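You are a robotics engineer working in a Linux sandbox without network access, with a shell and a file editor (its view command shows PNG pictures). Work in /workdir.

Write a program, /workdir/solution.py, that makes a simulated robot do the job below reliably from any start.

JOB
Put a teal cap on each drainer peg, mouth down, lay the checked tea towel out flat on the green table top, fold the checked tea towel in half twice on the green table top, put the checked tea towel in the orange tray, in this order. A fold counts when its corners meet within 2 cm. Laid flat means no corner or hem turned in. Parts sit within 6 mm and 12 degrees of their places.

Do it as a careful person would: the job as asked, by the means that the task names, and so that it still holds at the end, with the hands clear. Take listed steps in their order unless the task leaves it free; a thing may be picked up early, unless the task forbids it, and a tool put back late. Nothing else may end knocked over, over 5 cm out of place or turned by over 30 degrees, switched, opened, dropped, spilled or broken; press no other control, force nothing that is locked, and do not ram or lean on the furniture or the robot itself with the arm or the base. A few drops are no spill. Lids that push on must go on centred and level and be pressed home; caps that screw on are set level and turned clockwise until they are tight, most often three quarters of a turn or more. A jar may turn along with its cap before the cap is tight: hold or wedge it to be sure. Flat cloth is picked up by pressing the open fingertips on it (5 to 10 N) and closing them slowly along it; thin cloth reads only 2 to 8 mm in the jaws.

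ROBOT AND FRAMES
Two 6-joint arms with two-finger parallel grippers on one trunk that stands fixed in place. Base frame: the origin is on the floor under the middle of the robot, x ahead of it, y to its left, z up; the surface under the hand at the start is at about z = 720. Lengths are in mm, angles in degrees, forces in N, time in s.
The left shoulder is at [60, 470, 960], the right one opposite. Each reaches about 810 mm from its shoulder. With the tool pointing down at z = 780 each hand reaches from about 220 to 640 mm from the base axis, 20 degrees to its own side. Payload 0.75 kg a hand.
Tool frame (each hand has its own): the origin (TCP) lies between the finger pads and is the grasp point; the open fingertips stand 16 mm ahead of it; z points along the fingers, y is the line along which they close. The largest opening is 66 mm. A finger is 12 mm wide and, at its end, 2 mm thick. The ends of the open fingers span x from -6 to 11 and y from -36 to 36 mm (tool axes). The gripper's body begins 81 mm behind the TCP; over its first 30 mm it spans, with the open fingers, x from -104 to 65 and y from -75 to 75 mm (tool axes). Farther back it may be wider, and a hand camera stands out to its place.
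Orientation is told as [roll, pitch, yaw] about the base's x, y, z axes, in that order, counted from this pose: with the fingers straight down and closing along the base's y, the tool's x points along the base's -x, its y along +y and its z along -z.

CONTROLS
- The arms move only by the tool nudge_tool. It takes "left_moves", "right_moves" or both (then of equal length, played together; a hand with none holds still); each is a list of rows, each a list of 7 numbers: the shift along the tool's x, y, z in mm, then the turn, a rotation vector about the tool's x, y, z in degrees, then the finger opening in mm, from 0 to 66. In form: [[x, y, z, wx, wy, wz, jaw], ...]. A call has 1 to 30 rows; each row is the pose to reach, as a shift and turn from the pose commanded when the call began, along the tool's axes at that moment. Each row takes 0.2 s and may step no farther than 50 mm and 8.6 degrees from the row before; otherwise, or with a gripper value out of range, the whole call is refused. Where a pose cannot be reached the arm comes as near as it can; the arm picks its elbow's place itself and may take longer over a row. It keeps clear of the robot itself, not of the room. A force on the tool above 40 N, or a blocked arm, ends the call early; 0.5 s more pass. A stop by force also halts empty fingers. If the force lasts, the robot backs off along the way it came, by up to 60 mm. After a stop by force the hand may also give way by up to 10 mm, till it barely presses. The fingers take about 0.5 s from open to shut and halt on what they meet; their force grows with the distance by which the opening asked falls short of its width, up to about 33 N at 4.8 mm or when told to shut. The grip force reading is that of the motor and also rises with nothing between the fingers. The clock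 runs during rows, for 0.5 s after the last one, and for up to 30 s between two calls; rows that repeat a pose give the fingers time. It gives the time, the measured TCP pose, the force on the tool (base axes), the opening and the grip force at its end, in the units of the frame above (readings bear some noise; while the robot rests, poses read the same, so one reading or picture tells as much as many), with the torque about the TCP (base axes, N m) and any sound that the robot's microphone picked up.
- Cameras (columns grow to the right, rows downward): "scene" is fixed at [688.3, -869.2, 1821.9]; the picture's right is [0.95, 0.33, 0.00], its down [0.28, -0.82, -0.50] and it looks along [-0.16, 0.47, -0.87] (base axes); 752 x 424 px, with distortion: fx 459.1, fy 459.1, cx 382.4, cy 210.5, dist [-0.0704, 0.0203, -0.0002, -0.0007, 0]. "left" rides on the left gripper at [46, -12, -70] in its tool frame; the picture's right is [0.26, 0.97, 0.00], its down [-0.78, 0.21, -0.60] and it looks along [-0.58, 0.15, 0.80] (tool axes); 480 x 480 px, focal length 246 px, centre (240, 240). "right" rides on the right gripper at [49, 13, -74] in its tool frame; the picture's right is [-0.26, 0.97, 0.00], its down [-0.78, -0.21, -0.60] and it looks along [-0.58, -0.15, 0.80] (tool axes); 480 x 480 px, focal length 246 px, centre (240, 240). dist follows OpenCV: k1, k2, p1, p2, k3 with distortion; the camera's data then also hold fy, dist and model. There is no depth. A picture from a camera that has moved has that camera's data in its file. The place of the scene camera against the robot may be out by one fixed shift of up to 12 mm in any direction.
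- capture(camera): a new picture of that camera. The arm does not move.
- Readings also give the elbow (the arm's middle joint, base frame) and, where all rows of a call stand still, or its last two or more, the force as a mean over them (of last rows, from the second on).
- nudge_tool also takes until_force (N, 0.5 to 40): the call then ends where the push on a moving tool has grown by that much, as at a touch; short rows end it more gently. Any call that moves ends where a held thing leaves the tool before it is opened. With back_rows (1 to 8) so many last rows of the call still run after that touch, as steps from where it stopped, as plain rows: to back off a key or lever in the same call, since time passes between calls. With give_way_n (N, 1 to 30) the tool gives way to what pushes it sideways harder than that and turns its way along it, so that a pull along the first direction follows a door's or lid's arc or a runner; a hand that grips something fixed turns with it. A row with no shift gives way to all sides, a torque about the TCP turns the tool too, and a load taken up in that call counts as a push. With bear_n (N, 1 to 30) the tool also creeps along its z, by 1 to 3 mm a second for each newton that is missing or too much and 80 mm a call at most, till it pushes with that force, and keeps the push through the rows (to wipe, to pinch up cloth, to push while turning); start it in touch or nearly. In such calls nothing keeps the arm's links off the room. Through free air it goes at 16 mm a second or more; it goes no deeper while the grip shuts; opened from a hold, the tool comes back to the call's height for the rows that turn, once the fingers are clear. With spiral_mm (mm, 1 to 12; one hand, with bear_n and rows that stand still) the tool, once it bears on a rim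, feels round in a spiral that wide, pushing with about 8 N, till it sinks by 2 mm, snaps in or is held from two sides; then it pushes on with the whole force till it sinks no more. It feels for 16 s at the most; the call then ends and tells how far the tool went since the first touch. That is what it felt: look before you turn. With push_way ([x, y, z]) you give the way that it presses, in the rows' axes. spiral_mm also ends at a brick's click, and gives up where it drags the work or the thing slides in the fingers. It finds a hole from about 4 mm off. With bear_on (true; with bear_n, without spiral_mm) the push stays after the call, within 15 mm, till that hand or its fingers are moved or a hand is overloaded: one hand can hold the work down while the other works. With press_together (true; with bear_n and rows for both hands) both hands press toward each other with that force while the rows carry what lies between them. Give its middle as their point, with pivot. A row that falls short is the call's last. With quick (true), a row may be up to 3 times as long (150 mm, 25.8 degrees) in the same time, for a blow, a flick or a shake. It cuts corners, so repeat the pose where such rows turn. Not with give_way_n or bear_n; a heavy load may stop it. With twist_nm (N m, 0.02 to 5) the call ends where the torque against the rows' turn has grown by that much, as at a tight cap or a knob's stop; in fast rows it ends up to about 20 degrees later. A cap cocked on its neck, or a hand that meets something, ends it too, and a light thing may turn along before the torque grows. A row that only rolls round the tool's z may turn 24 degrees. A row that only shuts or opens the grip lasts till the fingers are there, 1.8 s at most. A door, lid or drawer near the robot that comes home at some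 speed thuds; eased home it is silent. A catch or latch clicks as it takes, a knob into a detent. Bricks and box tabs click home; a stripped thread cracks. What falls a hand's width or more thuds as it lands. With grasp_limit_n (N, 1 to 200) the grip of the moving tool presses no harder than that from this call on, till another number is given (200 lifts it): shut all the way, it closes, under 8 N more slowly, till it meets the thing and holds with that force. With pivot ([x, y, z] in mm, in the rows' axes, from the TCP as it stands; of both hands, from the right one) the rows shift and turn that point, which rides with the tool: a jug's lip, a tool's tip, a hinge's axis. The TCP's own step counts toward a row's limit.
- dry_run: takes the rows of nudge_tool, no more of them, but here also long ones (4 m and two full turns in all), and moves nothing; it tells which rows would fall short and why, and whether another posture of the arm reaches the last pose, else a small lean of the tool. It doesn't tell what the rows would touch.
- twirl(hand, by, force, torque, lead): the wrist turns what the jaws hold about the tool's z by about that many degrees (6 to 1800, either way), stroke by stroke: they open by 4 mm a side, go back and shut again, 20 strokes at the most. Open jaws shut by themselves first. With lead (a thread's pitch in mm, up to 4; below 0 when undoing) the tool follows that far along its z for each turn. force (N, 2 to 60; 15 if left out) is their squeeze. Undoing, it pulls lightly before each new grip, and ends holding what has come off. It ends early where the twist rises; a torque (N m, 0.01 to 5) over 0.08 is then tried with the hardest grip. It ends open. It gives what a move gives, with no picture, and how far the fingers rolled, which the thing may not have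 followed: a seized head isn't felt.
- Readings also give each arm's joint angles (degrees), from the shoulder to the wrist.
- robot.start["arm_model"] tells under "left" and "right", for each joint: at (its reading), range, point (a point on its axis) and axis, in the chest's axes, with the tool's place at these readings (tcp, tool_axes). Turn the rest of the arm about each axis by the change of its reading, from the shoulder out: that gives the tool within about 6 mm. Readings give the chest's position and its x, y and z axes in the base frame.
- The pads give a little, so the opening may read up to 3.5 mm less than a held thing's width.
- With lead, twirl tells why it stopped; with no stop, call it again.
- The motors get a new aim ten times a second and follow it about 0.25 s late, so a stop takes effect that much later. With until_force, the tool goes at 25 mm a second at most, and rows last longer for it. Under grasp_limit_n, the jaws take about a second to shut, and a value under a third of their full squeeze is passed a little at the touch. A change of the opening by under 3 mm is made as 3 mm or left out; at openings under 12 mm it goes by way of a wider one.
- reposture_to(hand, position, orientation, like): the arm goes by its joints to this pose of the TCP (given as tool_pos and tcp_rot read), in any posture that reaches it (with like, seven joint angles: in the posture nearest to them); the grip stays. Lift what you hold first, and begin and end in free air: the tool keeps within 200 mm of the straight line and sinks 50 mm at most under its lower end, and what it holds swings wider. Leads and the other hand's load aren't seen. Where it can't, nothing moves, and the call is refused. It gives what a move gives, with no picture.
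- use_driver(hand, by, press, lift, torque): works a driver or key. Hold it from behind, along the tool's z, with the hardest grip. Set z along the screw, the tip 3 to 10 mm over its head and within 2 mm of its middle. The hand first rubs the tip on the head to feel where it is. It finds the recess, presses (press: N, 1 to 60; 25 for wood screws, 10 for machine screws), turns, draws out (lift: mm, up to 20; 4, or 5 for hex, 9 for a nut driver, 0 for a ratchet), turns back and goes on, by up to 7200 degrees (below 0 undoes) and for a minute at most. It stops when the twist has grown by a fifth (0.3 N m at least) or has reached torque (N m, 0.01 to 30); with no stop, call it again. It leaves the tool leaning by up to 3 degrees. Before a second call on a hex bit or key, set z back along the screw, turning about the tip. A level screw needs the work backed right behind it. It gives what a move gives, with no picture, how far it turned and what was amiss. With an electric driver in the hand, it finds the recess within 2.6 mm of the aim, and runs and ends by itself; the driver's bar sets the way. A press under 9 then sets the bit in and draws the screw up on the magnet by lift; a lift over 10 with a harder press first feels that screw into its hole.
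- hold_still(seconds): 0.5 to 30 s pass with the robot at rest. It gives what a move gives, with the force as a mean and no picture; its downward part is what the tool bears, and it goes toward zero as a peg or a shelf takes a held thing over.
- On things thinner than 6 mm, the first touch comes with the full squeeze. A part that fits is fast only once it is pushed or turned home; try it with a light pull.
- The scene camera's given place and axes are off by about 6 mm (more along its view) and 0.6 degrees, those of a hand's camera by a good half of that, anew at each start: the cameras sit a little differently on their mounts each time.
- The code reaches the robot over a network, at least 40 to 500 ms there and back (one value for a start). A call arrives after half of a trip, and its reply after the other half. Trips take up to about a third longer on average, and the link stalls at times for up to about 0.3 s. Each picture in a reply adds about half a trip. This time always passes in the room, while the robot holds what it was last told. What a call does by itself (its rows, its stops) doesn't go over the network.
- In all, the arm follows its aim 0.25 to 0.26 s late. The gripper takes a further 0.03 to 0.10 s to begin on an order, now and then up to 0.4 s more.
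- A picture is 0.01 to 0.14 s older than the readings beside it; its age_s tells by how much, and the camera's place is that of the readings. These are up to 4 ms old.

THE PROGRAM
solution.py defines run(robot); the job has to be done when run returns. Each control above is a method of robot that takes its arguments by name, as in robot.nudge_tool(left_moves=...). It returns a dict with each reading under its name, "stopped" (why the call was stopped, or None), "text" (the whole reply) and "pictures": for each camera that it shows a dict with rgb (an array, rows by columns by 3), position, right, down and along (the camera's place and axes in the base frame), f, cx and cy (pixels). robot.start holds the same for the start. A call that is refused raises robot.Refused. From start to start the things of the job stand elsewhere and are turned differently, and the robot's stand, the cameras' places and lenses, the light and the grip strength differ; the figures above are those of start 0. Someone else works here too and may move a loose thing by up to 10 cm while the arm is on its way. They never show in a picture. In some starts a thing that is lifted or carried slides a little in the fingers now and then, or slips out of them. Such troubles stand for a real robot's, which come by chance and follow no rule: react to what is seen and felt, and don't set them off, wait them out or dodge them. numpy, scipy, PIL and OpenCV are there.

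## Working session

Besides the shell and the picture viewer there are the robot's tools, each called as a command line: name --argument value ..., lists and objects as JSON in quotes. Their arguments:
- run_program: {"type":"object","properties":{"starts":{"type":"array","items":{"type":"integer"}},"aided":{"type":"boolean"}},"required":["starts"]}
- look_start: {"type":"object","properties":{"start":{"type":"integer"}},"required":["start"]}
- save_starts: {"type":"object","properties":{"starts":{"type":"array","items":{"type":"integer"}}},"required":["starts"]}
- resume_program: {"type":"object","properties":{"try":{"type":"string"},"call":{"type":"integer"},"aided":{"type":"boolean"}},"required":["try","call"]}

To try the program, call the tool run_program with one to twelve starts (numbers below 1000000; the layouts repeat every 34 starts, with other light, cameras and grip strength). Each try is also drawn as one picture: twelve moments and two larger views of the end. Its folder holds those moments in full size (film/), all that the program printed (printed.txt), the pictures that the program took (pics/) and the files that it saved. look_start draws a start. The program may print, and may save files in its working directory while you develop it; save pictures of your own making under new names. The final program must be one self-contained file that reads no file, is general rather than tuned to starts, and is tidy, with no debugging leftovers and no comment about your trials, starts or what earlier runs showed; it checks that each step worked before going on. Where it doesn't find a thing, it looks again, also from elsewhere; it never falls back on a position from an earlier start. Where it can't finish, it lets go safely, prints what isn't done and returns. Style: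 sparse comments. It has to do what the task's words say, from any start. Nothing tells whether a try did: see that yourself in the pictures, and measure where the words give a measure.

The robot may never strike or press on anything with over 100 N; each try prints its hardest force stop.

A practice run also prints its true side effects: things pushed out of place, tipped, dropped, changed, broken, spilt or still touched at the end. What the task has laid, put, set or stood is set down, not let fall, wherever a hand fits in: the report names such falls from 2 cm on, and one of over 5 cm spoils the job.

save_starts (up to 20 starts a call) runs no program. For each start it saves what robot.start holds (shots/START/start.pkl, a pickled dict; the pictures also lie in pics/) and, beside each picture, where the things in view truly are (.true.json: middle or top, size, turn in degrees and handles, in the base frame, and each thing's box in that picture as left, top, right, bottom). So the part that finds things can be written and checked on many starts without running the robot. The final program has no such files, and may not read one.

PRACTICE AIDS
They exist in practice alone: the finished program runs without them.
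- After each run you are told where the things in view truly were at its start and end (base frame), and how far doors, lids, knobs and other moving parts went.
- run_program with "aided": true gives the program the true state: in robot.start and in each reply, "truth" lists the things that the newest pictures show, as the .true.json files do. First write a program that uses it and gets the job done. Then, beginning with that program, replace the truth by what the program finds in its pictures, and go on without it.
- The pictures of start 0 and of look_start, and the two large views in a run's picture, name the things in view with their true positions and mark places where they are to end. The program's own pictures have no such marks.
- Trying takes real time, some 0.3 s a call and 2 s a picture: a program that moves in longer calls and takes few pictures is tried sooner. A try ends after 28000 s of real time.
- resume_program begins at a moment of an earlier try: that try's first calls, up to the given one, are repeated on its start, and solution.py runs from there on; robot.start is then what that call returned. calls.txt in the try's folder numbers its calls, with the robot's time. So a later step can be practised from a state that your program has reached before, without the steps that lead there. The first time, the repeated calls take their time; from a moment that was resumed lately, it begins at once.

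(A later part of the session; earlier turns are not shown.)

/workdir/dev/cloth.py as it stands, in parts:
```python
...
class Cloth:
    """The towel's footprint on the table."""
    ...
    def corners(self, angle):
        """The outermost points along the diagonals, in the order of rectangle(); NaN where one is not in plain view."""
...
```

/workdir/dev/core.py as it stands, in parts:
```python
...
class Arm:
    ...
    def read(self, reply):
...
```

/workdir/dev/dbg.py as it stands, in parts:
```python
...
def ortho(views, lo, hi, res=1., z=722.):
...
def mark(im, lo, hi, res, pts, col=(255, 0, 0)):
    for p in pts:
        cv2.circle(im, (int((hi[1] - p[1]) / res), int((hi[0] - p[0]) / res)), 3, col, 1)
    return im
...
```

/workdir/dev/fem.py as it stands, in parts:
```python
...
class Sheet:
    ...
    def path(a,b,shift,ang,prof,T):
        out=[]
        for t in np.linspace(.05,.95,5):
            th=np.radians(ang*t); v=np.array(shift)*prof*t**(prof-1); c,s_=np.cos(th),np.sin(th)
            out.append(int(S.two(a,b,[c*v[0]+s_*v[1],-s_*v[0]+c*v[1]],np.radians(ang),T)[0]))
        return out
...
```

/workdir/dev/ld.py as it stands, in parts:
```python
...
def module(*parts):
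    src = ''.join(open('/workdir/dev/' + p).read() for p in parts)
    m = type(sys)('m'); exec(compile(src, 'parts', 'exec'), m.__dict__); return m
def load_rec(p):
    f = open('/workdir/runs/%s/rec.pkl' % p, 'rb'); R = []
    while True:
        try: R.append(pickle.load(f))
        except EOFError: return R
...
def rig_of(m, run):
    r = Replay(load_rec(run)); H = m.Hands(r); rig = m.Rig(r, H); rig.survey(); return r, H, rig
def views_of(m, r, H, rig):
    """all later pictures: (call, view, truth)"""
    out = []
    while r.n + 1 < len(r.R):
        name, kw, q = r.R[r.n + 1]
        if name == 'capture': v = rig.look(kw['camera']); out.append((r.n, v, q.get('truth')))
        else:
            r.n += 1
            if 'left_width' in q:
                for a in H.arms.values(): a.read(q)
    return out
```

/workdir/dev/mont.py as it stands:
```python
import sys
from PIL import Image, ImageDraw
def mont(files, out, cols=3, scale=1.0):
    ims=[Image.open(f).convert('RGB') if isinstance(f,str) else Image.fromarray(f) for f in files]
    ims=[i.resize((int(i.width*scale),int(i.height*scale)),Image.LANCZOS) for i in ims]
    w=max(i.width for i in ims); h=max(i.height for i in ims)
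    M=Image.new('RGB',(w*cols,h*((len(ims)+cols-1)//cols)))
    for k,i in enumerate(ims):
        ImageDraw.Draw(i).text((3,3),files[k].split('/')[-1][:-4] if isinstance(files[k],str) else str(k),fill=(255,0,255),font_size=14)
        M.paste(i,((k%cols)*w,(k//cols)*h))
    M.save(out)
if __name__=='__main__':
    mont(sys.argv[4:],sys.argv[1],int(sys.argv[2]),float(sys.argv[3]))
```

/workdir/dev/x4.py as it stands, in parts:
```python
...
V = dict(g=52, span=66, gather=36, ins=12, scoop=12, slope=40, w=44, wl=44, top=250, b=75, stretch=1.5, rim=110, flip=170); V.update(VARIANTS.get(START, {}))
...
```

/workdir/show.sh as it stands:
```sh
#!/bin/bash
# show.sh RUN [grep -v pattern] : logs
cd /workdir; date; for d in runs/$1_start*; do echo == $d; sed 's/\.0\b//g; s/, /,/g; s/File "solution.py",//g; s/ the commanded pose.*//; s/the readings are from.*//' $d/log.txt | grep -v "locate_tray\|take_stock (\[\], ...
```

run_program --starts '[1,2,3,6,8,10,11,15]' --aided true

```text
start 1: the program ran to its end; ended at 361 s after 177 calls; force stops 0; side effects: none; picture: runs/029_start1/film.png
truly, at the start (base frame, mm): teal bottle cap middle [285.0, -468.0, 734.0], turned -90.0 degrees; teal bottle cap middle [275.0, -409.0, 734.0], turned -40.0 degrees; teal bottle cap middle [285.0, -350.0, 734.0], turned 10.0 degrees; teal bottle cap middle [275.0, -291.0, 734.0], turned 60.0 degrees; teal bottle cap middle [285.0, -232.0, 734.0], turned 110.0 degrees; checked tea towel middle [418.0, 239.0, 720.0], its own corners [[165.0, 168.0, 673.0], [573.0, 13.0, 722.0], [690.0, 307.0, 721.0], [254.0, 462.0, 721.0]], 100% lying open; orange tray top [563.0, -350.0, 724.0], turned 0.0 degrees; cap drainer middle [370.0, -350.0, 746.0], turned 0.0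 degrees; draining board middle [328.0, -350.0, 724.0], turned 0.0 degrees; orange tray middle [563.0, -350.0, 735.0], turned 0.0 degrees; folded yellow t-shirt middle [421.0, -638.0, 751.0], turned -89.0 degrees; folded yellow t-shirt middle [419.0, -635.0, 730.0], turned -91.0 degrees
truly, at the end (base frame, mm): teal bottle cap middle [285.0, -468.0, 734.0], turned -90.0 degrees; teal bottle cap middle [275.0, -409.0, 734.0], turned -40.0 degrees; teal bottle cap middle [285.0, -350.0, 734.0], turned 10.0 degrees; teal bottle cap middle [275.0, -291.0, 734.0], turned 60.0 degrees; teal bottle cap middle [285.0, -232.0, 734.0], turned 110.0 degrees; checked tea towel middle [550.0, -361.0, 729.0], its own corners [[621.0, -249.0, 729.0], [623.0, -232.0, 730.0], [623.0, -216.0, 725.0], [488.0, -451.0, 759.0]], 29% lying open; green table top top [498.0, -150.0, 720.0], turned -90.0 degrees; orange tray top [563.0, -350.0, 724.0], turned 0.0 degrees; cap drainer middle [370.0, -350.0, 746.0], turned 0.0 degrees; draining board middle [328.0, -350.0, 724.0], turned 0.0 degrees; folded yellow t-shirt middle [421.0, -638.0, 751.0], turned -89.0 degrees; folded yellow t-shirt middle [419.0, -635.0, 730.0], turned -91.0 degrees; orange tray middle [563.0, -350.0, 735.0], turned 0.0 degrees

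start 2: the program ran to its end; ended at 232 s after 132 calls; force stops 0; side effects: none; picture: runs/029_start2/film.png
truly, at the start (base frame, mm): teal bottle cap middle [285.0, -468.0, 734.0], turned -90.0 degrees; teal bottle cap middle [275.0, -409.0, 734.0], turned -40.0 degrees; teal bottle cap middle [285.0, -350.0, 734.0], turned 10.0 degrees; teal bottle cap middle [275.0, -291.0, 734.0], turned 60.0 degrees; teal bottle cap middle [285.0, -232.0, 734.0], turned 110.0 degrees; checked tea towel middle [403.0, 267.0, 720.0], its own corners [[173.0, 186.0, 658.0], [566.0, 47.0, 722.0], [672.0, 346.0, 721.0], [231.0, 474.0, 698.0]], 100% lying open; green table top top [498.0, -150.0, 720.0], turned -90.0 degrees; orange tray top [563.0, -350.0, 724.0], turned 0.0 degrees; cap drainer middle [370.0, -350.0, 746.0], turned 0.0 degrees; draining board middle [328.0, -350.0, 724.0], turned 0.0 degrees; orange tray middle [563.0, -350.0, 735.0], turned 0.0 degrees; folded yellow t-shirt middle [421.0, -638.0, 751.0], turned -89.0 degrees; folded yellow t-shirt middle [419.0, -635.0, 730.0], turned -91.0 degrees
truly, at the end (base frame, mm): teal bottle cap middle [285.0, -468.0, 734.0], turned -90.0 degrees; teal bottle cap middle [275.0, -409.0, 734.0], turned -40.0 degrees; teal bottle cap middle [285.0, -350.0, 734.0], turned 10.0 degrees; teal bottle cap middle [275.0, -291.0, 734.0], turned 60.0 degrees; teal bottle cap middle [285.0, -232.0, 734.0], turned 110.0 degrees; checked tea towel middle [393.0, 87.0, 728.0], its own corners [[495.0, -26.0, 721.0], [482.0, -1.0, 722.0], [500.0, -1.0, 721.0], [336.0, 159.0, 756.0]], 26% lying open; green table top top [498.0, -150.0, 720.0], turned -90.0 degrees; orange tray top [567.0, -366.0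, 724.0], turned 3.0 degrees; cap drainer middle [370.0, -350.0, 746.0], turned 0.0 degrees; draining board middle [328.0, -350.0, 724.0], turned 0.0 degrees; orange tray middle [567.0, -366.0, 735.0], turned 3.0 degrees

start 3: the program ran to its end; ended at 346 s after 168 calls; force stops 0; side effects: none; picture: runs/029_start3/film.png
truly, at the start (base frame, mm): teal bottle cap middle [285.0, -468.0, 734.0], turned -90.0 degrees; teal bottle cap middle [275.0, -409.0, 734.0], turned -40.0 degrees; teal bottle cap middle [285.0, -350.0, 734.0], turned 10.0 degrees; teal bottle cap middle [275.0, -291.0, 734.0], turned 60.0 degrees; teal bottle cap middle [285.0, -232.0, 734.0], turned 110.0 degrees; checked tea towel middle [449.0, 200.0, 721.0], its own corners [[204.0, 46.0, 721.0], [667.0, 34.0, 722.0], [687.0, 349.0, 721.0], [224.0, 362.0, 721.0]], 100% lying open; green table top top [498.0, -150.0, 720.0], turned -90.0 degrees; orange tray top [563.0, -350.0, 724.0], turned 0.0 degrees; cap drainer middle [370.0, -350.0, 746.0], turned 0.0 degrees; draining board middle [328.0, -350.0, 724.0], turned 0.0 degrees; orange tray middle [563.0, -350.0, 735.0], turned 0.0 degrees; folded yellow t-shirt middle [421.0, -638.0, 751.0], turned -89.0 degrees; folded yellow t-shirt middle [419.0, -635.0, 730.0], turned -91.0 degrees
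truly, at the end (base frame, mm): teal bottle cap middle [285.0, -468.0, 734.0], turned -90.0 degrees; teal bottle cap middle [275.0, -409.0, 734.0], turned -40.0 degrees; teal bottle cap middle [285.0, -350.0, 734.0], turned 10.0 degrees; teal bottle cap middle [275.0, -291.0, 734.0], turned 60.0 degrees; teal bottle cap middle [285.0, -232.0, 734.0], turned 110.0 degrees; checked tea towel middle [554.0, -357.0, 730.0], its own corners [[633.0, -313.0, 731.0], [621.0, -233.0, 728.0], [621.0, -218.0, 725.0], [633.0, -281.0, 730.0]], 29% lying open; green table top top [498.0, -150.0, 720.0], turned -90.0 degrees; orange tray top [563.0, -350.0, 724.0], turned 0.0 degrees; cap drainer middle [370.0, -350.0, 746.0], turned 0.0 degrees; draining board middle [328.0, -350.0, 724.0], turned 0.0 degrees; folded yellow t-shirt middle [421.0, -638.0, 751.0], turned -89.0 degrees; folded yellow t-shirt middle [419.0, -635.0, 730.0], turned -91.0 degrees; orange tray middle [563.0, -350.0, 735.0], turned 0.0 degrees

start 6: the program ran to its end; ended at 229 s after 112 calls; force stops 0; side effects: tea towel is still touched; picture: runs/029_start6/film.png
truly, at the start (base frame, mm): teal bottle cap middle [335.0, -518.0, 734.0], turned -90.0 degrees; teal bottle cap middle [325.0, -459.0, 734.0], turned -40.0 degrees; teal bottle cap middle [335.0, -400.0, 734.0], turned 10.0 degrees; teal bottle cap middle [325.0, -341.0, 734.0], turned 60.0 degrees; teal bottle cap middle [335.0, -282.0, 734.0], turned 110.0 degrees; checked tea towel middle [449.0, 215.0, 719.0], its own corners [[224.0, 144.0, 651.0], [604.0, -11.0, 722.0], [721.0, 284.0, 721.0], [285.0, 425.0, 694.0]], 100% lying open; orange tray top [613.0, -400.0, 724.0], turned 0.0 degrees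; cap drainer middle [420.0, -400.0, 746.0], turned 0.0 degrees; draining board middle [378.0, -400.0, 724.0], turned 0.0 degrees; folded yellow t-shirt middle [471.0, -688.0, 751.0], turned -89.0 degrees; folded yellow t-shirt middle [469.0, -685.0, 730.0], turned -91.0 degrees; orange tray middle [613.0, -400.0, 735.0], turned 0.0 degrees
truly, at the end (base frame, mm): teal bottle cap middle [335.0, -518.0, 734.0], turned -90.0 degrees; teal bottle cap middle [325.0, -459.0, 734.0], turned -40.0 degrees; teal bottle cap middle [335.0, -400.0, 734.0], turned 10.0 degrees; teal bottle cap middle [325.0, -341.0, 734.0], turned 60.0 degrees; teal bottle cap middle [335.0, -282.0, 734.0], turned 110.0 degrees; checked tea towel middle [469.0, 28.0, 732.0], its own corners [[231.0, 23.0, 721.0], [673.0, -73.0, 723.0], [688.0, -72.0, 721.0], [235.0, 7.0, 719.0]], 47% lying open; green table top top [548.0, -200.0, 720.0], turned -90.0 degrees; orange tray top [613.0, -400.0, 724.0], turned 0.0 degrees; draining board middle [378.0, -400.0, 724.0], turned 0.0 degrees; cap drainer middle [420.0, -400.0, 746.0], turned 0.0 degrees

start 8: the program ran to its end; ended at 248 s after 122 calls; force stops 0; side effects: none; picture: runs/029_start8/film.png
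truly, at the start (base frame, mm): teal bottle cap middle [285.0, -468.0, 734.0], turned -90.0 degrees; teal bottle cap middle [275.0, -409.0, 734.0], turned -40.0 degrees; teal bottle cap middle [285.0, -350.0, 734.0], turned 10.0 degrees; teal bottle cap middle [275.0, -291.0, 734.0], turned 60.0 degrees; teal bottle cap middle [285.0, -232.0, 734.0], turned 110.0 degrees; checked tea towel middle [459.0, 216.0, 721.0], its own corners [[205.0, 77.0, 721.0], [666.0, 37.0, 722.0], [705.0, 351.0, 721.0], [244.0, 391.0, 721.0]], 100% lying open; green table top top [498.0, -150.0, 720.0], turned -90.0 degrees; orange tray top [563.0, -350.0, 724.0], turned 0.0 degrees; cap drainer middle [370.0, -350.0, 746.0], turned 0.0 degrees; draining board middle [328.0, -350.0, 724.0], turned 0.0 degrees; orange tray middle [563.0, -350.0, 735.0], turned 0.0 degrees; folded yellow t-shirt middle [421.0, -638.0, 751.0], turned -89.0 degrees; folded yellow t-shirt middle [419.0, -635.0, 730.0], turned -91.0 degrees
truly, at the end (base frame, mm): teal bottle cap middle [285.0, -468.0, 734.0], turned -90.0 degrees; teal bottle cap middle [275.0, -409.0, 734.0], turned -40.0 degrees; teal bottle cap middle [285.0, -350.0, 734.0], turned 10.0 degrees; teal bottle cap middle [275.0, -291.0, 734.0], turned 60.0 degrees; teal bottle cap middle [285.0, -232.0, 734.0], turned 110.0 degrees; checked tea towel middle [424.0, 93.0, 726.0], its own corners [[532.0, -11.0, 728.0], [518.0, 4.0, 722.0], [535.0, 5.0, 721.0], [387.0, 192.0, 731.0]], 27% lying open; green table top top [498.0, -150.0, 720.0], turned -90.0 degrees; orange tray top [564.0, -365.0, 724.0], turned 1.0 degrees; orange tray middle [564.0, -365.0, 735.0], turned 1.0 degrees; cap drainer middle [370.0, -350.0, 746.0],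 turned 0.0 degrees; draining board middle [328.0, -350.0, 724.0], turned 0.0 degrees

start 10: the program ran to its end; ended at 226 s after 131 calls; force stops 0; side effects: none; picture: runs/029_start10/film.png
truly, at the start (base frame, mm): teal bottle cap middle [335.0, -518.0, 734.0], turned -90.0 degrees; teal bottle cap middle [325.0, -459.0, 734.0], turned -40.0 degrees; teal bottle cap middle [335.0, -400.0, 734.0], turned 10.0 degrees; teal bottle cap middle [325.0, -341.0, 734.0], turned 60.0 degrees; teal bottle cap middle [335.0, -282.0, 734.0], turned 110.0 degrees; checked tea towel middle [441.0, 204.0, 719.0], its own corners [[227.0, 19.0, 700.0], [678.0, 68.0, 722.0], [656.0, 384.0, 721.0], [234.0, 333.0, 673.0]], 100% lying open; green table top top [548.0, -200.0, 720.0], turned -90.0 degrees; orange tray top [613.0, -400.0, 724.0], turned 0.0 degrees; cap drainer middle [420.0, -400.0, 746.0], turned 0.0 degrees; draining board middle [378.0, -400.0, 724.0], turned 0.0 degrees; folded yellow t-shirt middle [471.0, -688.0, 751.0], turned -89.0 degrees; orange tray middle [613.0, -400.0, 735.0], turned 0.0 degrees; folded yellow t-shirt middle [469.0, -685.0, 730.0], turned -91.0 degrees
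truly, at the end (base frame, mm): teal bottle cap middle [335.0, -518.0, 734.0], turned -90.0 degrees; teal bottle cap middle [325.0, -459.0, 734.0], turned -40.0 degrees; teal bottle cap middle [335.0, -400.0, 734.0], turned 10.0 degrees; teal bottle cap middle [325.0, -341.0, 734.0], turned 60.0 degrees; teal bottle cap middle [335.0, -282.0, 734.0], turned 110.0 degrees; checked tea towel middle [407.0, 36.0, 725.0], its own corners [[540.0, -41.0, 721.0], [499.0, -56.0, 724.0], [512.0, -56.0, 721.0], [384.0, 148.0, 721.0]], 29% lying open; orange tray top [615.0, -403.0, 724.0], turned 0.0 degrees; cap drainer middle [420.0, -400.0, 746.0], turned 0.0 degrees; draining board middle [378.0, -400.0, 724.0], turned 0.0 degrees; orange tray middle [615.0, -403.0, 735.0], turned 0.0 degrees

start 11: the program ran to its end; ended at 397 s after 176 calls; force stops 0; side effects: none; picture: runs/029_start11/film.png
truly, at the start (base frame, mm): teal bottle cap middle [335.0, -518.0, 734.0], turned -90.0 degrees; teal bottle cap middle [325.0, -459.0, 734.0], turned -40.0 degrees; teal bottle cap middle [335.0, -400.0, 734.0], turned 10.0 degrees; teal bottle cap middle [325.0, -341.0, 734.0], turned 60.0 degrees; teal bottle cap middle [335.0, -282.0, 734.0], turned 110.0 degrees; checked tea towel middle [497.0, 168.0, 721.0], its own corners [[245.0, 26.0, 721.0], [706.0, -8.0, 722.0], [741.0, 306.0, 721.0], [280.0, 340.0, 721.0]], 100% lying open; green table top top [548.0, -200.0, 720.0], turned -90.0 degrees; orange tray top [613.0, -400.0, 724.0], turned 0.0 degrees; draining board middle [378.0, -400.0, 724.0], turned 0.0 degrees; cap drainer middle [420.0, -400.0, 746.0], turned 0.0 degrees; folded yellow t-shirt middle [471.0, -688.0, 751.0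], turned -89.0 degrees
truly, at the end (base frame, mm): teal bottle cap middle [335.0, -518.0, 734.0], turned -90.0 degrees; teal bottle cap middle [325.0, -459.0, 734.0], turned -40.0 degrees; teal bottle cap middle [335.0, -400.0, 734.0], turned 10.0 degrees; teal bottle cap middle [325.0, -341.0, 734.0], turned 60.0 degrees; teal bottle cap middle [335.0, -282.0, 734.0], turned 110.0 degrees; checked tea towel middle [531.0, 44.0, 726.0], its own corners [[666.0, 149.0, 721.0], [624.0, 36.0, 721.0], [655.0, 116.0, 721.0], [636.0, -123.0, 721.0]], 40% lying open; green table top top [548.0, -200.0, 720.0], turned -90.0 degrees; orange tray top [613.0, -400.0, 724.0], turned 0.0 degrees; draining board middle [378.0, -400.0, 724.0], turned 0.0 degrees; cap drainer middle [420.0, -400.0, 746.0], turned 0.0 degrees; orange tray middle [613.0, -400.0, 735.0], turned 0.0 degrees; folded yellow t-shirt middle [471.0, -688.0, 751.0], turned -89.0 degrees; folded yellow t-shirt middle [469.0, -685.0, 730.0], turned -91.0 degrees

start 15: the program ran to its end; ended at 352 s after 172 calls; force stops 0; side effects: none; picture: runs/029_start15/film.png
truly, at the start (base frame, mm): teal bottle cap middle [285.0, -468.0, 734.0], turned -90.0 degrees; teal bottle cap middle [275.0, -409.0, 734.0], turned -40.0 degrees; teal bottle cap middle [285.0, -350.0, 734.0], turned 10.0 degrees; teal bottle cap middle [275.0, -291.0, 734.0], turned 60.0 degrees; teal bottle cap middle [285.0, -232.0, 734.0], turned 110.0 degrees; checked tea towel middle [468.0, 193.0, 721.0], its own corners [[240.0, 15.0, 721.0], [701.0, 50.0, 722.0], [689.0, 366.0, 721.0], [228.0, 331.0, 721.0]], 100% lying open; green table top top [498.0, -150.0, 720.0], turned -90.0 degrees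; orange tray top [563.0, -350.0, 724.0], turned 0.0 degrees; cap drainer middle [370.0, -350.0, 746.0], turned 0.0 degrees; draining board middle [328.0, -350.0, 724.0], turned 0.0 degrees; folded yellow t-shirt middle [421.0, -638.0, 751.0], turned -89.0 degrees; folded yellow t-shirt middle [419.0, -635.0, 730.0], turned -91.0 degrees; orange tray middle [563.0, -350.0, 735.0], turned 0.0 degrees
truly, at the end (base frame, mm): teal bottle cap middle [285.0, -468.0, 734.0], turned -90.0 degrees; teal bottle cap middle [275.0, -409.0, 734.0], turned -40.0 degrees; teal bottle cap middle [285.0, -350.0, 734.0], turned 10.0 degrees; teal bottle cap middle [275.0, -291.0, 734.0], turned 60.0 degrees; teal bottle cap middle [285.0, -232.0, 734.0], turned 110.0 degrees; checked tea towel middle [538.0, -343.0, 731.0], its own corners [[571.0, -227.0, 730.0], [613.0, -216.0, 729.0], [613.0, -205.0, 734.0], [551.0, -408.0, 740.0]], 29% lying open; orange tray top [563.0, -350.0, 724.0], turned 0.0 degrees; cap drainer middle [370.0, -350.0, 746.0], turned 0.0 degrees; draining board middle [328.0, -350.0, 724.0], turned 0.0 degrees; folded yellow t-shirt middle [421.0, -638.0, 751.0], turned -89.0 degrees; folded yellow t-shirt middle [419.0, -635.0, 730.0], turned -91.0 degrees; orange tray middle [563.0, -350.0, 735.0], turned 0.0 degrees; door lever middle [139.0, 772.0, 1021.0], turned to -0.0 degrees (shut 0.0, open 40.0)
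truly, parts that move: door lever turns from 0 (shut) to 40 (open) degrees: -0 at the start, -0 to -0 on the way, -0 at the end
```

```bash
cd /workdir && ./show.sh 029; python3 - <<'E'
import cv2,numpy as np
ims=[cv2.imread(f'runs/029_start{k}/strip.jpg') for k in (1,2,3,8,10,15)]
W=max(i.shape[1] for i in ims)
ims=[np.pad(i,((0,0),(0,W-i.shape[1]),(0,0))) for i in ims]
M=np.vstack(ims)
cv2.imwrite('v/m.png',cv2.resize(M[:,:240*10],None,fx=.82,fy=.82,interpolation=cv2.INTER_AREA)); print(M.shape)
E
```

```text
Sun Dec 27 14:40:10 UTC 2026
== runs/029_start1
24 inspect flat [420,238] top 5 [311,316,439,463,545,551]
37 inspect flat [421,142] top 6 [312,315,461,442,569,528]
50 inspect flat [414,117] top 6 [314,315,462,461,571,546]
62 pinch [(3.7,[2,0,0,8]),(5.6,[-1,-1,1,12])]
VARIANT {}
71 inspect strip [469,126,2] 90 top 15 gaps [-12,1] [-14,0] len 461
84 inspect strip [484,-12,2] 0 top 16 gaps [-13,2] [-14,0] len 459
    corners [[264,-23],[725,-16],[737,137],[262,152]] off [16,-14] [4,-1]
    under right [[1,0,1,8,43.4]] [[1,0,5,4,43.7]]
    clamp right [[-2,-1,-1,-5,0]]
    one strip [478,-6,2] -1 top 24 gaps [-13,5] [-14,-1] len 458
    under left [[0,0,0,7,43.7]] [[2,-1,3,5,43.7]]
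    clamp left [[3,-2,2,4,1.9]]
    top strip [385,96,68] -25 top 267 gaps [-37,14] [-12,-5] len 345
    far [[nan nan]
 [nan nan]] true [[541,185],[541,19]] guess [491,-25]
    down at [438,94,12] [[-66,10,2],[72,-60,-8],[86,-61,-10],[-92,112,18]] open 0.26 top 52 max 251
    miss [[-1,0,-3,0,1.9],[-1,2,6,6,0]]
146 inspect at [439,94,12] [[-66,10,2],[72,-60,-8],[86,-60,-10],[-93,110,18]] open 0.27 top 49 max 249
159 inspect at [541,85,11] [[-13,-63,0],[63,69,-8],[65,83,-10],[-114,-88,18]] open 0.27 top 41 max 249
    under right [[0,1,1,8,49.3]] [[1,-1,1,6,49.6]]
    clamp right [[0,1,2,3,3.4]]
    over at [574,-160,42] [[18,-48,5],[38,74,-38],[36,88,-41],[-93,-112,73]] open 0.25 top 115 max 264
END 361.3 at [589,-287,16] [[32,38,-7],[34,55,-6],[34,71,-11],[-101,-164,23]] open 0.29 top 39 max 273
== runs/029_start10
24 inspect flat [449,201] top 4 [315,317,454,428,564,519]
37 inspect flat [463,71] top 3 [313,316,463,458,568,548]
53 pinch [(3,[2,-1,1,10]),(2.2,[2,1,1,8])]
VARIANT {'slope': 45,'stretch': 4}
62 inspect strip [470,74,2] 89 top 15 gaps [-14,0] [-13,-1] len 462
76 inspect strip [484,-61,2] -1 top 16 gaps [-14,1] [-14,-2] len 461
    corners [[262,-67],[724,-66],[741,82],[265,91]] off [15,-11] [2,-1]
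    under right [[0,0,1,9,43.6]] [[1,1,3,4,43.9]]
    clamp right [[0,-1,-3,-2,1.9]]
    one strip [481,-57,4] -1 top 28 gaps [-4,-3] [-14,-2] len 443
    under left [[1,0,1,10,43.5]] [[0,1,3,4,43.9]]
    clamp left [[0,0,2,4,2.1]]
    top strip [365,-9,100] -18 top 279 gaps [72,-128] [-11,-4] len 351
    far [[nan nan]
 [nan nan]] true [[531,92],[527,-67]] guess [491,-69]
    down at [479,-4,2] [[34,-47,0],[20,-52,1],[33,-52,-1],[-87,150,-1]] open 0.26 top 64 max 235
    miss [[-2,-3,2,2,2.1],[-3,5,7,17,1.9]]
TROUBLE a move was cut short: None
== runs/029_start11
24 inspect flat [493,166] top 3 [316,316,462,462,570,550]
37 inspect flat [461,68] top 3 [313,315,462,458,566,548]
   !! 49 row 8 (right hand): the held thing left the tool;
51 pinch [(2.2,[2,1,1,4]),(2.5,[0,1,1,4])]
VARIANT {'g': 40,'span': 50,'gather': 28,'b': 65,'w': 38,'stretch': 4,'rim': 170}
60 inspect strip [473,74,2] 90 top 15 gaps [-12,-1] [-12,-3] len 462
73 inspect strip [488,-62,2] -1 top 16 gaps [-12,0] [-13,-3] len 459
    corners [[259,-64],[721,-68],[740,78],[275,100]] off [7,-8] [-3,-1]
    under right [[1,0,1,6,37.4]] [[1,1,4,3,37.8]]
    clamp right [[0,-2,-1,-2,1.8]]
    one strip [488,-64,2] -1 top 30 gaps [-16,0] [-12,-3] len 442
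    under left [[2,-1,1,7,43.6]] [[4,-2,4,4,44.3]]
    clamp left [[3,-2,2,4,0]]
    top strip [414,-88,72] 2 top 291 gaps [73,64] [-70,-42] len 419
    far [[nan nan]
 [nan nan]] true [[623,68],[644,-62]] guess [503,-71]
    down at [561,-112,14] [[72,42,36],[4,9,-12],[76,58,-12],[-153,-108,-12]] open 0.39 top 55 max 283
    miss [[-1,0,-1,6,0],[1,0,1,4,1.8]]
128 inspect at [568,-105,4] [[92,63,8],[-4,2,-2],[70,51,-2],[-158,-115,-2]] open 0.40 top 38 max 306
141 inspect at [641,2,1] [[25,100,0],[-24,-8,1],[11,70,0],[-13,-162,0]] open 0.40 top 54 max 266
145 change 227.25
154 inspect at [645,44,1] [[21,104,0],[-21,-8,0],[10,72,0],[-9,-168,0]] open 0.40 top 50 max 274
    under right [[-2,1,0,7,49]] [[0,1,1,5,50]]
    clamp right [[0,1,1,5,0]]
    over at [645,44,1] [[21,104,0],[-21,-8,0],[10,72,0],[-9,-168,0]] open 0.40 top 50 max 274
END 396.4 at [645,44,1] [[21,104,0],[-21,-8,0],[10,72,0],[-9,-168,0]] open 0.40 top 50 max 274
== runs/029_start15
24 inspect flat [464,190] top 3 [316,316,462,462,570,550]
37 inspect flat [412,115] top 3 [315,316,461,457,566,548]
   !! 53 row 8 (left hand): the held thing left the tool;
55 pinch [(2.2,[1,-2,0,4]),(2.4,[2,0,0,5])]
VARIANT {'slope': 35,'wl': 60,'scoop': 18}
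64 inspect strip [470,126,2] 90 top 16 gaps [-11,1] [-13,-1] len 461
77 inspect strip [477,-10,2] -2 top 16 gaps [-12,1] [-13,0] len 457
    corners [[260,-12],[717,-17],[735,137],[263,146]] off [18,-13] [5,4]
    under right [[2,-1,0,10,43.7]] [[1,1,6,3,44]]
    clamp right [[0,-2,-2,-6,0]]
    one strip [471,-4,2] -3 top 22 gaps [-13,5] [-12,-1] len 460
    under left [[1,-1,1,10,59.4]] [[0,-1,2,5,59.9]]
    clamp left [[1,-2,2,4,3]]
    top strip [364,88,78] -25 top 276 gaps [5,-1] [-11,-4] len 355
    far [[nan nan]
 [nan nan]] true [[540,177],[535,6]] guess [491,-16]
    down at [466,58,12] [[6,6,12],[38,-38,-8],[51,-39,-10],[-96,71,8]] open 0.26 top 47 max 184
    miss [[1,1,0,3,2.7],[-1,2,4,12,0]]
137 inspect at [470,58,11] [[18,4,6],[34,-38,-8],[47,-39,-10],[-100,72,12]] open 0.26 top 41 max 186
150 inspect at [572,117,8] [[2,12,-5],[36,37,-5],[38,49,-7],[-75,-97,16]] open 0.26 top 38 max 186
    under right [[3,0,1,7,49.4]] [[2,-1,6,4,49.7]]
    clamp right [[2,0,6,4,1.9]]
    over at [583,-121,22] [[-7,17,-18],[22,47,-19],[20,60,-21],[-35,-123,57]] open 0.25 top 108 max 206
END 351.6 at [587,-264,13] [[-16,37,-3],[26,48,-4],[26,59,1],[-36,-144,7]] open 0.29 top 44 max 212
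== runs/029_start2
24 inspect flat [410,263] top 5 [296,317,422,460,528,543]
37 inspect flat [419,155] top 8 [314,316,456,444,569,529]
51 inspect flat [408,121] top 6 [314,315,462,456,571,542]
63 pinch [(2.4,[2,0,0,11]),(3.6,[2,2,3,14])]
VARIANT {'stretch': 4,'rim': 58}
72 inspect strip [476,128,2] 90 top 16 gaps [-13,0] [-14,0] len 462
85 inspect strip [490,-9,2] 0 top 16 gaps [-13,1] [-14,-1] len 461
    corners [[258,-10],[732,-10],[738,142],[276,149]] off [5,-2] [4,-1]
    under right [[1,0,3,15,43.6]] [[1,0,5,4,44]]
    clamp right [[-2,-2,-1,-3,2]]
    one strip [485,-10,3] 0 top 33 gaps [-19,0] [-14,-1] len 439
    under left [[0,0,1,8,43.2]] [[-1,1,1,4,44]]
    clamp left [[0,1,1,4,2.2]]
    top strip [379,39,106] -19 top 298 gaps [2,-118] [-12,-4] len 380
    far [[nan nan]
 [nan nan]] true [[508,151],[505,-3]] guess [491,-12]
    down at [450,38,10] [[40,-42,-4],[32,-38,-8],[50,-38,-10],[-122,118,22]] open 0.25 top 65 max 236
    miss [[-2,-3,1,5,2.2],[-5,6,12,21,2.2]]
TROUBLE a move was cut short: None
== runs/029_start3
24 inspect flat [446,198] top 3 [317,316,463,463,570,551]
37 inspect flat [415,119] top 3 [315,315,463,456,566,548]
49 pinch [(1.9,[1,0,1,13]),(2.2,[0,0,1,13])]
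VARIANT {'slope': 35,'wl': 60,'rim': 170}
58 inspect strip [474,124,2] 89 top 16 gaps [-12,3] [-14,1] len 461
71 inspect strip [490,-10,2] 0 top 16 gaps [-12,3] [-14,1] len 459
    corners [[268,-17],[729,-5],[735,148],[266,141]] off [14,-10] [2,8]
    under right [[1,1,1,7,43.8]] [[1,0,3,4,44.2]]
    clamp right [[0,-2,-2,-4,0]]
    one strip [478,-5,2] -2 top 22 gaps [-13,9] [-14,-2] len 457
    under left [[1,0,0,11,59.2]] [[2,1,2,5,59.8]]
    clamp left [[3,0,2,4,1.9]]
    top strip [380,64,65] -18 top 259 gaps [-18,18] [-13,-2] len 318
    far [[nan nan]
 [nan nan]] true [[531,179],[537,7]] guess [491,-13]
    down at [448,40,12] [[-72,32,8],[62,-20,-8],[76,-22,-10],[-64,10,10]] open 0.27 top 49 max 159
    miss [[0,-1,-1,3,1.9],[-2,3,6,18,0]]
134 inspect at [448,38,12] [[-71,30,8],[61,-20,-8],[75,-22,-10],[-65,10,12]] open 0.27 top 46 max 156
147 inspect at [583,94,12] [[-33,-67,9],[22,58,-9],[24,71,-11],[-13,-62,12]] open 0.26 top 45 max 151
    under right [[1,1,2,8,49.6]] [[1,0,3,5,49.9]]
    clamp right [[1,2,3,4,2.6]]
    over at [622,-156,15] [[4,-43,22],[-6,25,-12],[-8,38,-14],[10,-21,4]] open 0.21 top 167 max 89
END 346.2 at [627,-261,8] [[6,-52,2],[-6,28,0],[-6,43,-4],[6,-20,2]] open 0.29 top 34 max 96
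== runs/029_start6
24 inspect flat [458,210] top 5 [291,317,416,459,521,541]
37 inspect flat [466,74] top 3 [313,316,462,454,565,546]
49 pinch [(3.5,[2,0,1,12]),(3.5,[0,0,1,14])]
VARIANT {'stretch': 4,'scoop': 18}
58 inspect strip [476,79,2] 90 top 15 gaps [-12,1] [-12,0] len 462
71 inspect strip [487,-59,2] -2 top 16 gaps [-11,2] [-12,0] len 459
    corners [[261,-58],[721,-64],[738,85],[265,100]] off [9,-10] [-2,5]
    under right [[1,-1,1,8,43.7]] [[1,0,3,4,44.1]]
    clamp right [[0,-3,-1,-1,2]]
    one strip [480,-56,2] -4 top 23 gaps [-5,-2] [-14,-3] len 447
    under left [[1,0,1,10,43.3]] [[2,1,2,5,43.7]]
    clamp left [[2,-1,2,4,6.6]]
   !! 112 row 5 (right hand): the held thing left the tool;
TROUBLE a move was cut short: stopped in row 5 (right hand): the held thing left the tool;
== runs/029_start8
24 inspect flat [455,214] top 3 [316,316,463,463,570,551]
37 inspect flat [407,121] top 3 [314,315,463,461,569,549]
   !! 49 row 8 (right hand): the held thing left the tool;
51 pinch [(2,[-1,-1,0,2]),(2.3,[3,1,2,6])]
VARIANT {'g': 40,'span': 50,'gather': 28,'rim': 58}
60 inspect strip [471,130,2] 89 top 15 gaps [-13,1] [-15,0] len 461
74 inspect strip [483,-6,2] -1 top 16 gaps [-13,2] [-14,0] len 461
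    corners [[255,8],[730,-1],[737,150],[271,164]] off [9,7] [9,12]
    under right [[0,-1,3,15,43.5]] [[1,1,4,4,44.1]]
    clamp right [[-1,-1,-3,-3,2.6]]
    one strip [484,-1,9] -2 top 33 gaps [8,9] [-15,-1] len 439
    under left [[-1,0,-1,4,43.2]] [[0,1,1,4,44.1]]
    clamp left [[1,0,0,4,2]]
    top strip [402,50,101] -19 top 281 gaps [30,-136] [-13,-5] len 374
    far [[nan nan]
 [nan nan]] true [[550,168],[544,12]] guess [503,2]
    down at [491,56,16] [[32,-40,21],[27,-52,-13],[44,-50,-15],[-104,142,7]] open 0.27 top 52 max 244
    miss [[-1,-2,1,5,2],[-5,7,11,22,2.3]]
TROUBLE a move was cut short: None
(1440, 3120, 3)
```

View /workdir/v/m.png

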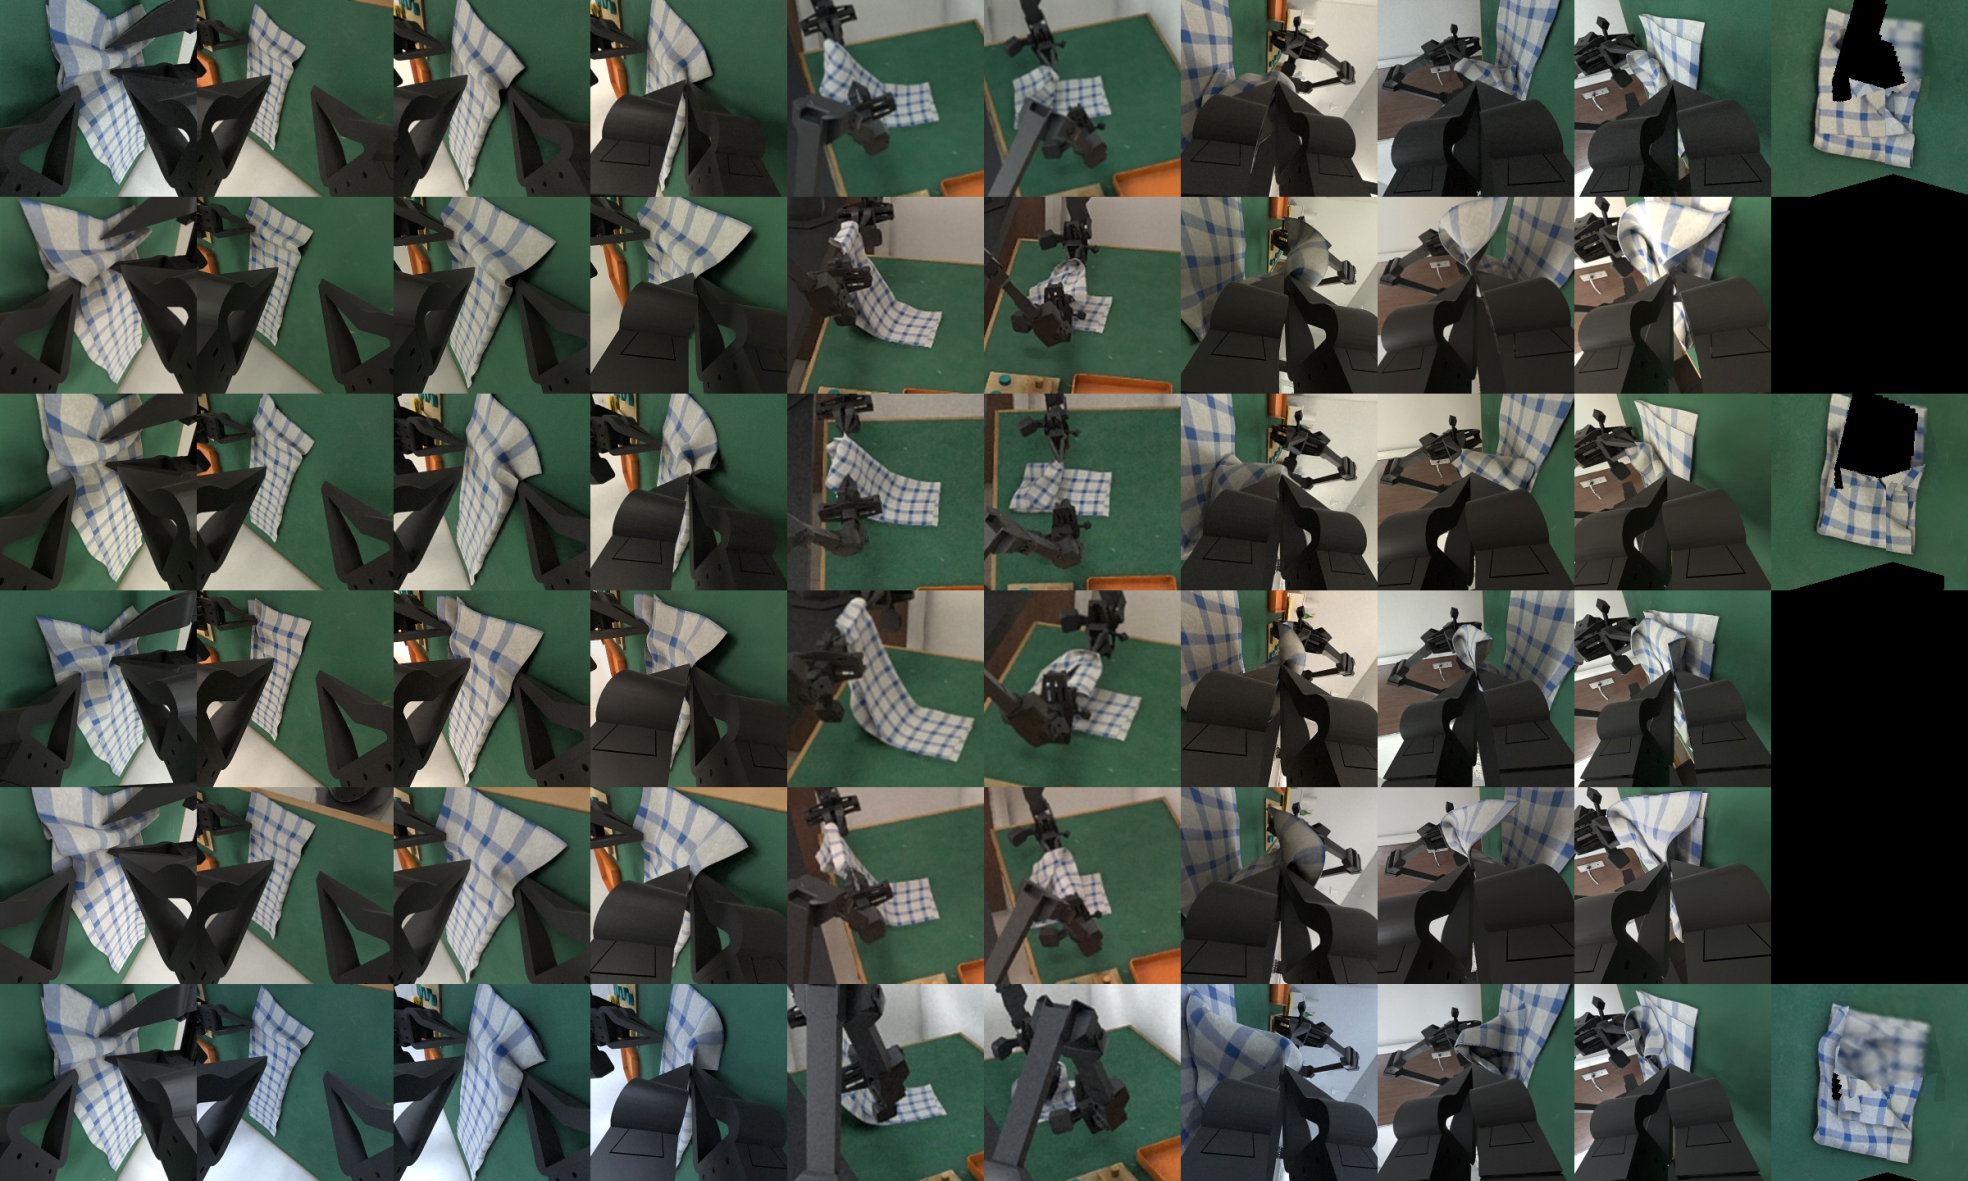

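```bash
cd /workdir
python3 - <<'E'
import sys; sys.path.insert(0,'dev')
from ld import *
ims=[]
for st in (1,3,15,2,8,10,6,11):
    R=load_rec(f'029_start{st}')
    c=[i for i in range(60,len(R)) if R[i][0]=='capture' and R[i][1]['camera']=='right' and R[i-1][0]!='capture'][0]
    p=list(R[c][2]['pictures'].values())[0]['rgb']; im=cv2.resize(p[:330,40:440],None,fx=1.2,fy=1.2); im=np.ascontiguousarray(np.clip(im*1.2,0,255).astype(np.uint8)); cv2.putText(im,str(st),(5,25),0,.9,(255,0,255),2); ims.append(im)
M=np.vstack([np.hstack(ims[:4]),np.hstack(ims[4:])])
cv2.imwrite('v/m.png',M[...,::-1])
E
```

```text
(no output)
```

View /workdir/v/m.png

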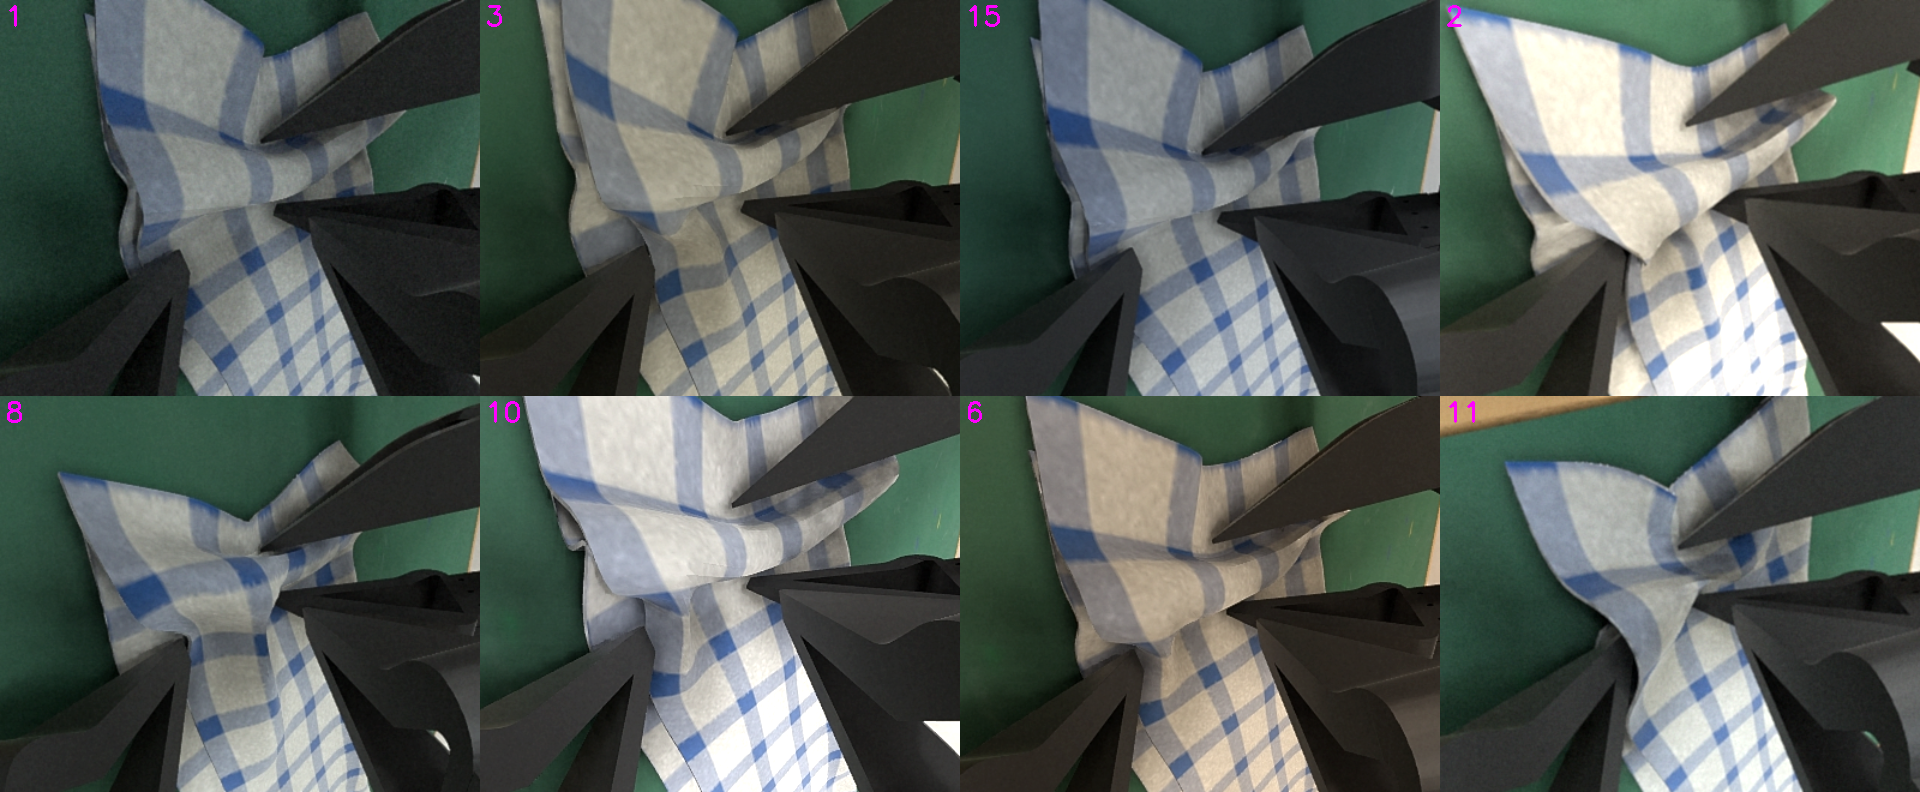

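```bash
cd /workdir && cat > dev/nearc.py <<'E'
import sys; sys.path.insert(0,'dev')
from ld import *
from multiprocessing import Pool
m=module('core.py','caps.py','cloth.py'); exec(open('dev/dbg.py').read().split('def ortho')[1].join(['def ortho','']).split('def guarded')[0],m.__dict__)
def job(a):
    run,c=a
    r,H,rig=rig_of(m,run); r.R=r.R[:c+1]; V=views_of(m,r,H,rig)[-3:]
    t=[t for v in V for t in v[2] or [] if 'towel' in t['name']][-1]; C=np.array(t['own_corners'])
    b=[t for t in r.R[2][2]['truth']+r.R[3][2]['truth'] if t['name']=='draining board'][0]['centre']; off=rig.board[:2]-b[:2]
    lo,hi=np.array([230.,C[0,1]-40]),np.array([350.,C[0,1]+190]); out=[]
    for v in V[1:]:
        im=m.ortho([v[1]],lo,hi,.5); m.mark(im,lo,hi,.5,C[:,:2]+off); out.append(im)
    cl=m.Cloth([v[1] for v in V],rig); k=cl.corners(0); m.mark(out[1],lo,hi,.5,k[np.isfinite(k[:,0])],(255,255,0))
    return np.vstack(out)
with Pool(4) as p: ims=p.map(job,[('029_start1',84),('029_start15',77),('029_start2',85),('029_start8',74)])
cv2.imwrite('v/m.png',np.hstack([i[:480,:460] for i in ims])[...,::-1])
E
python3 dev/nearc.py; nproc
```

```text
2
```

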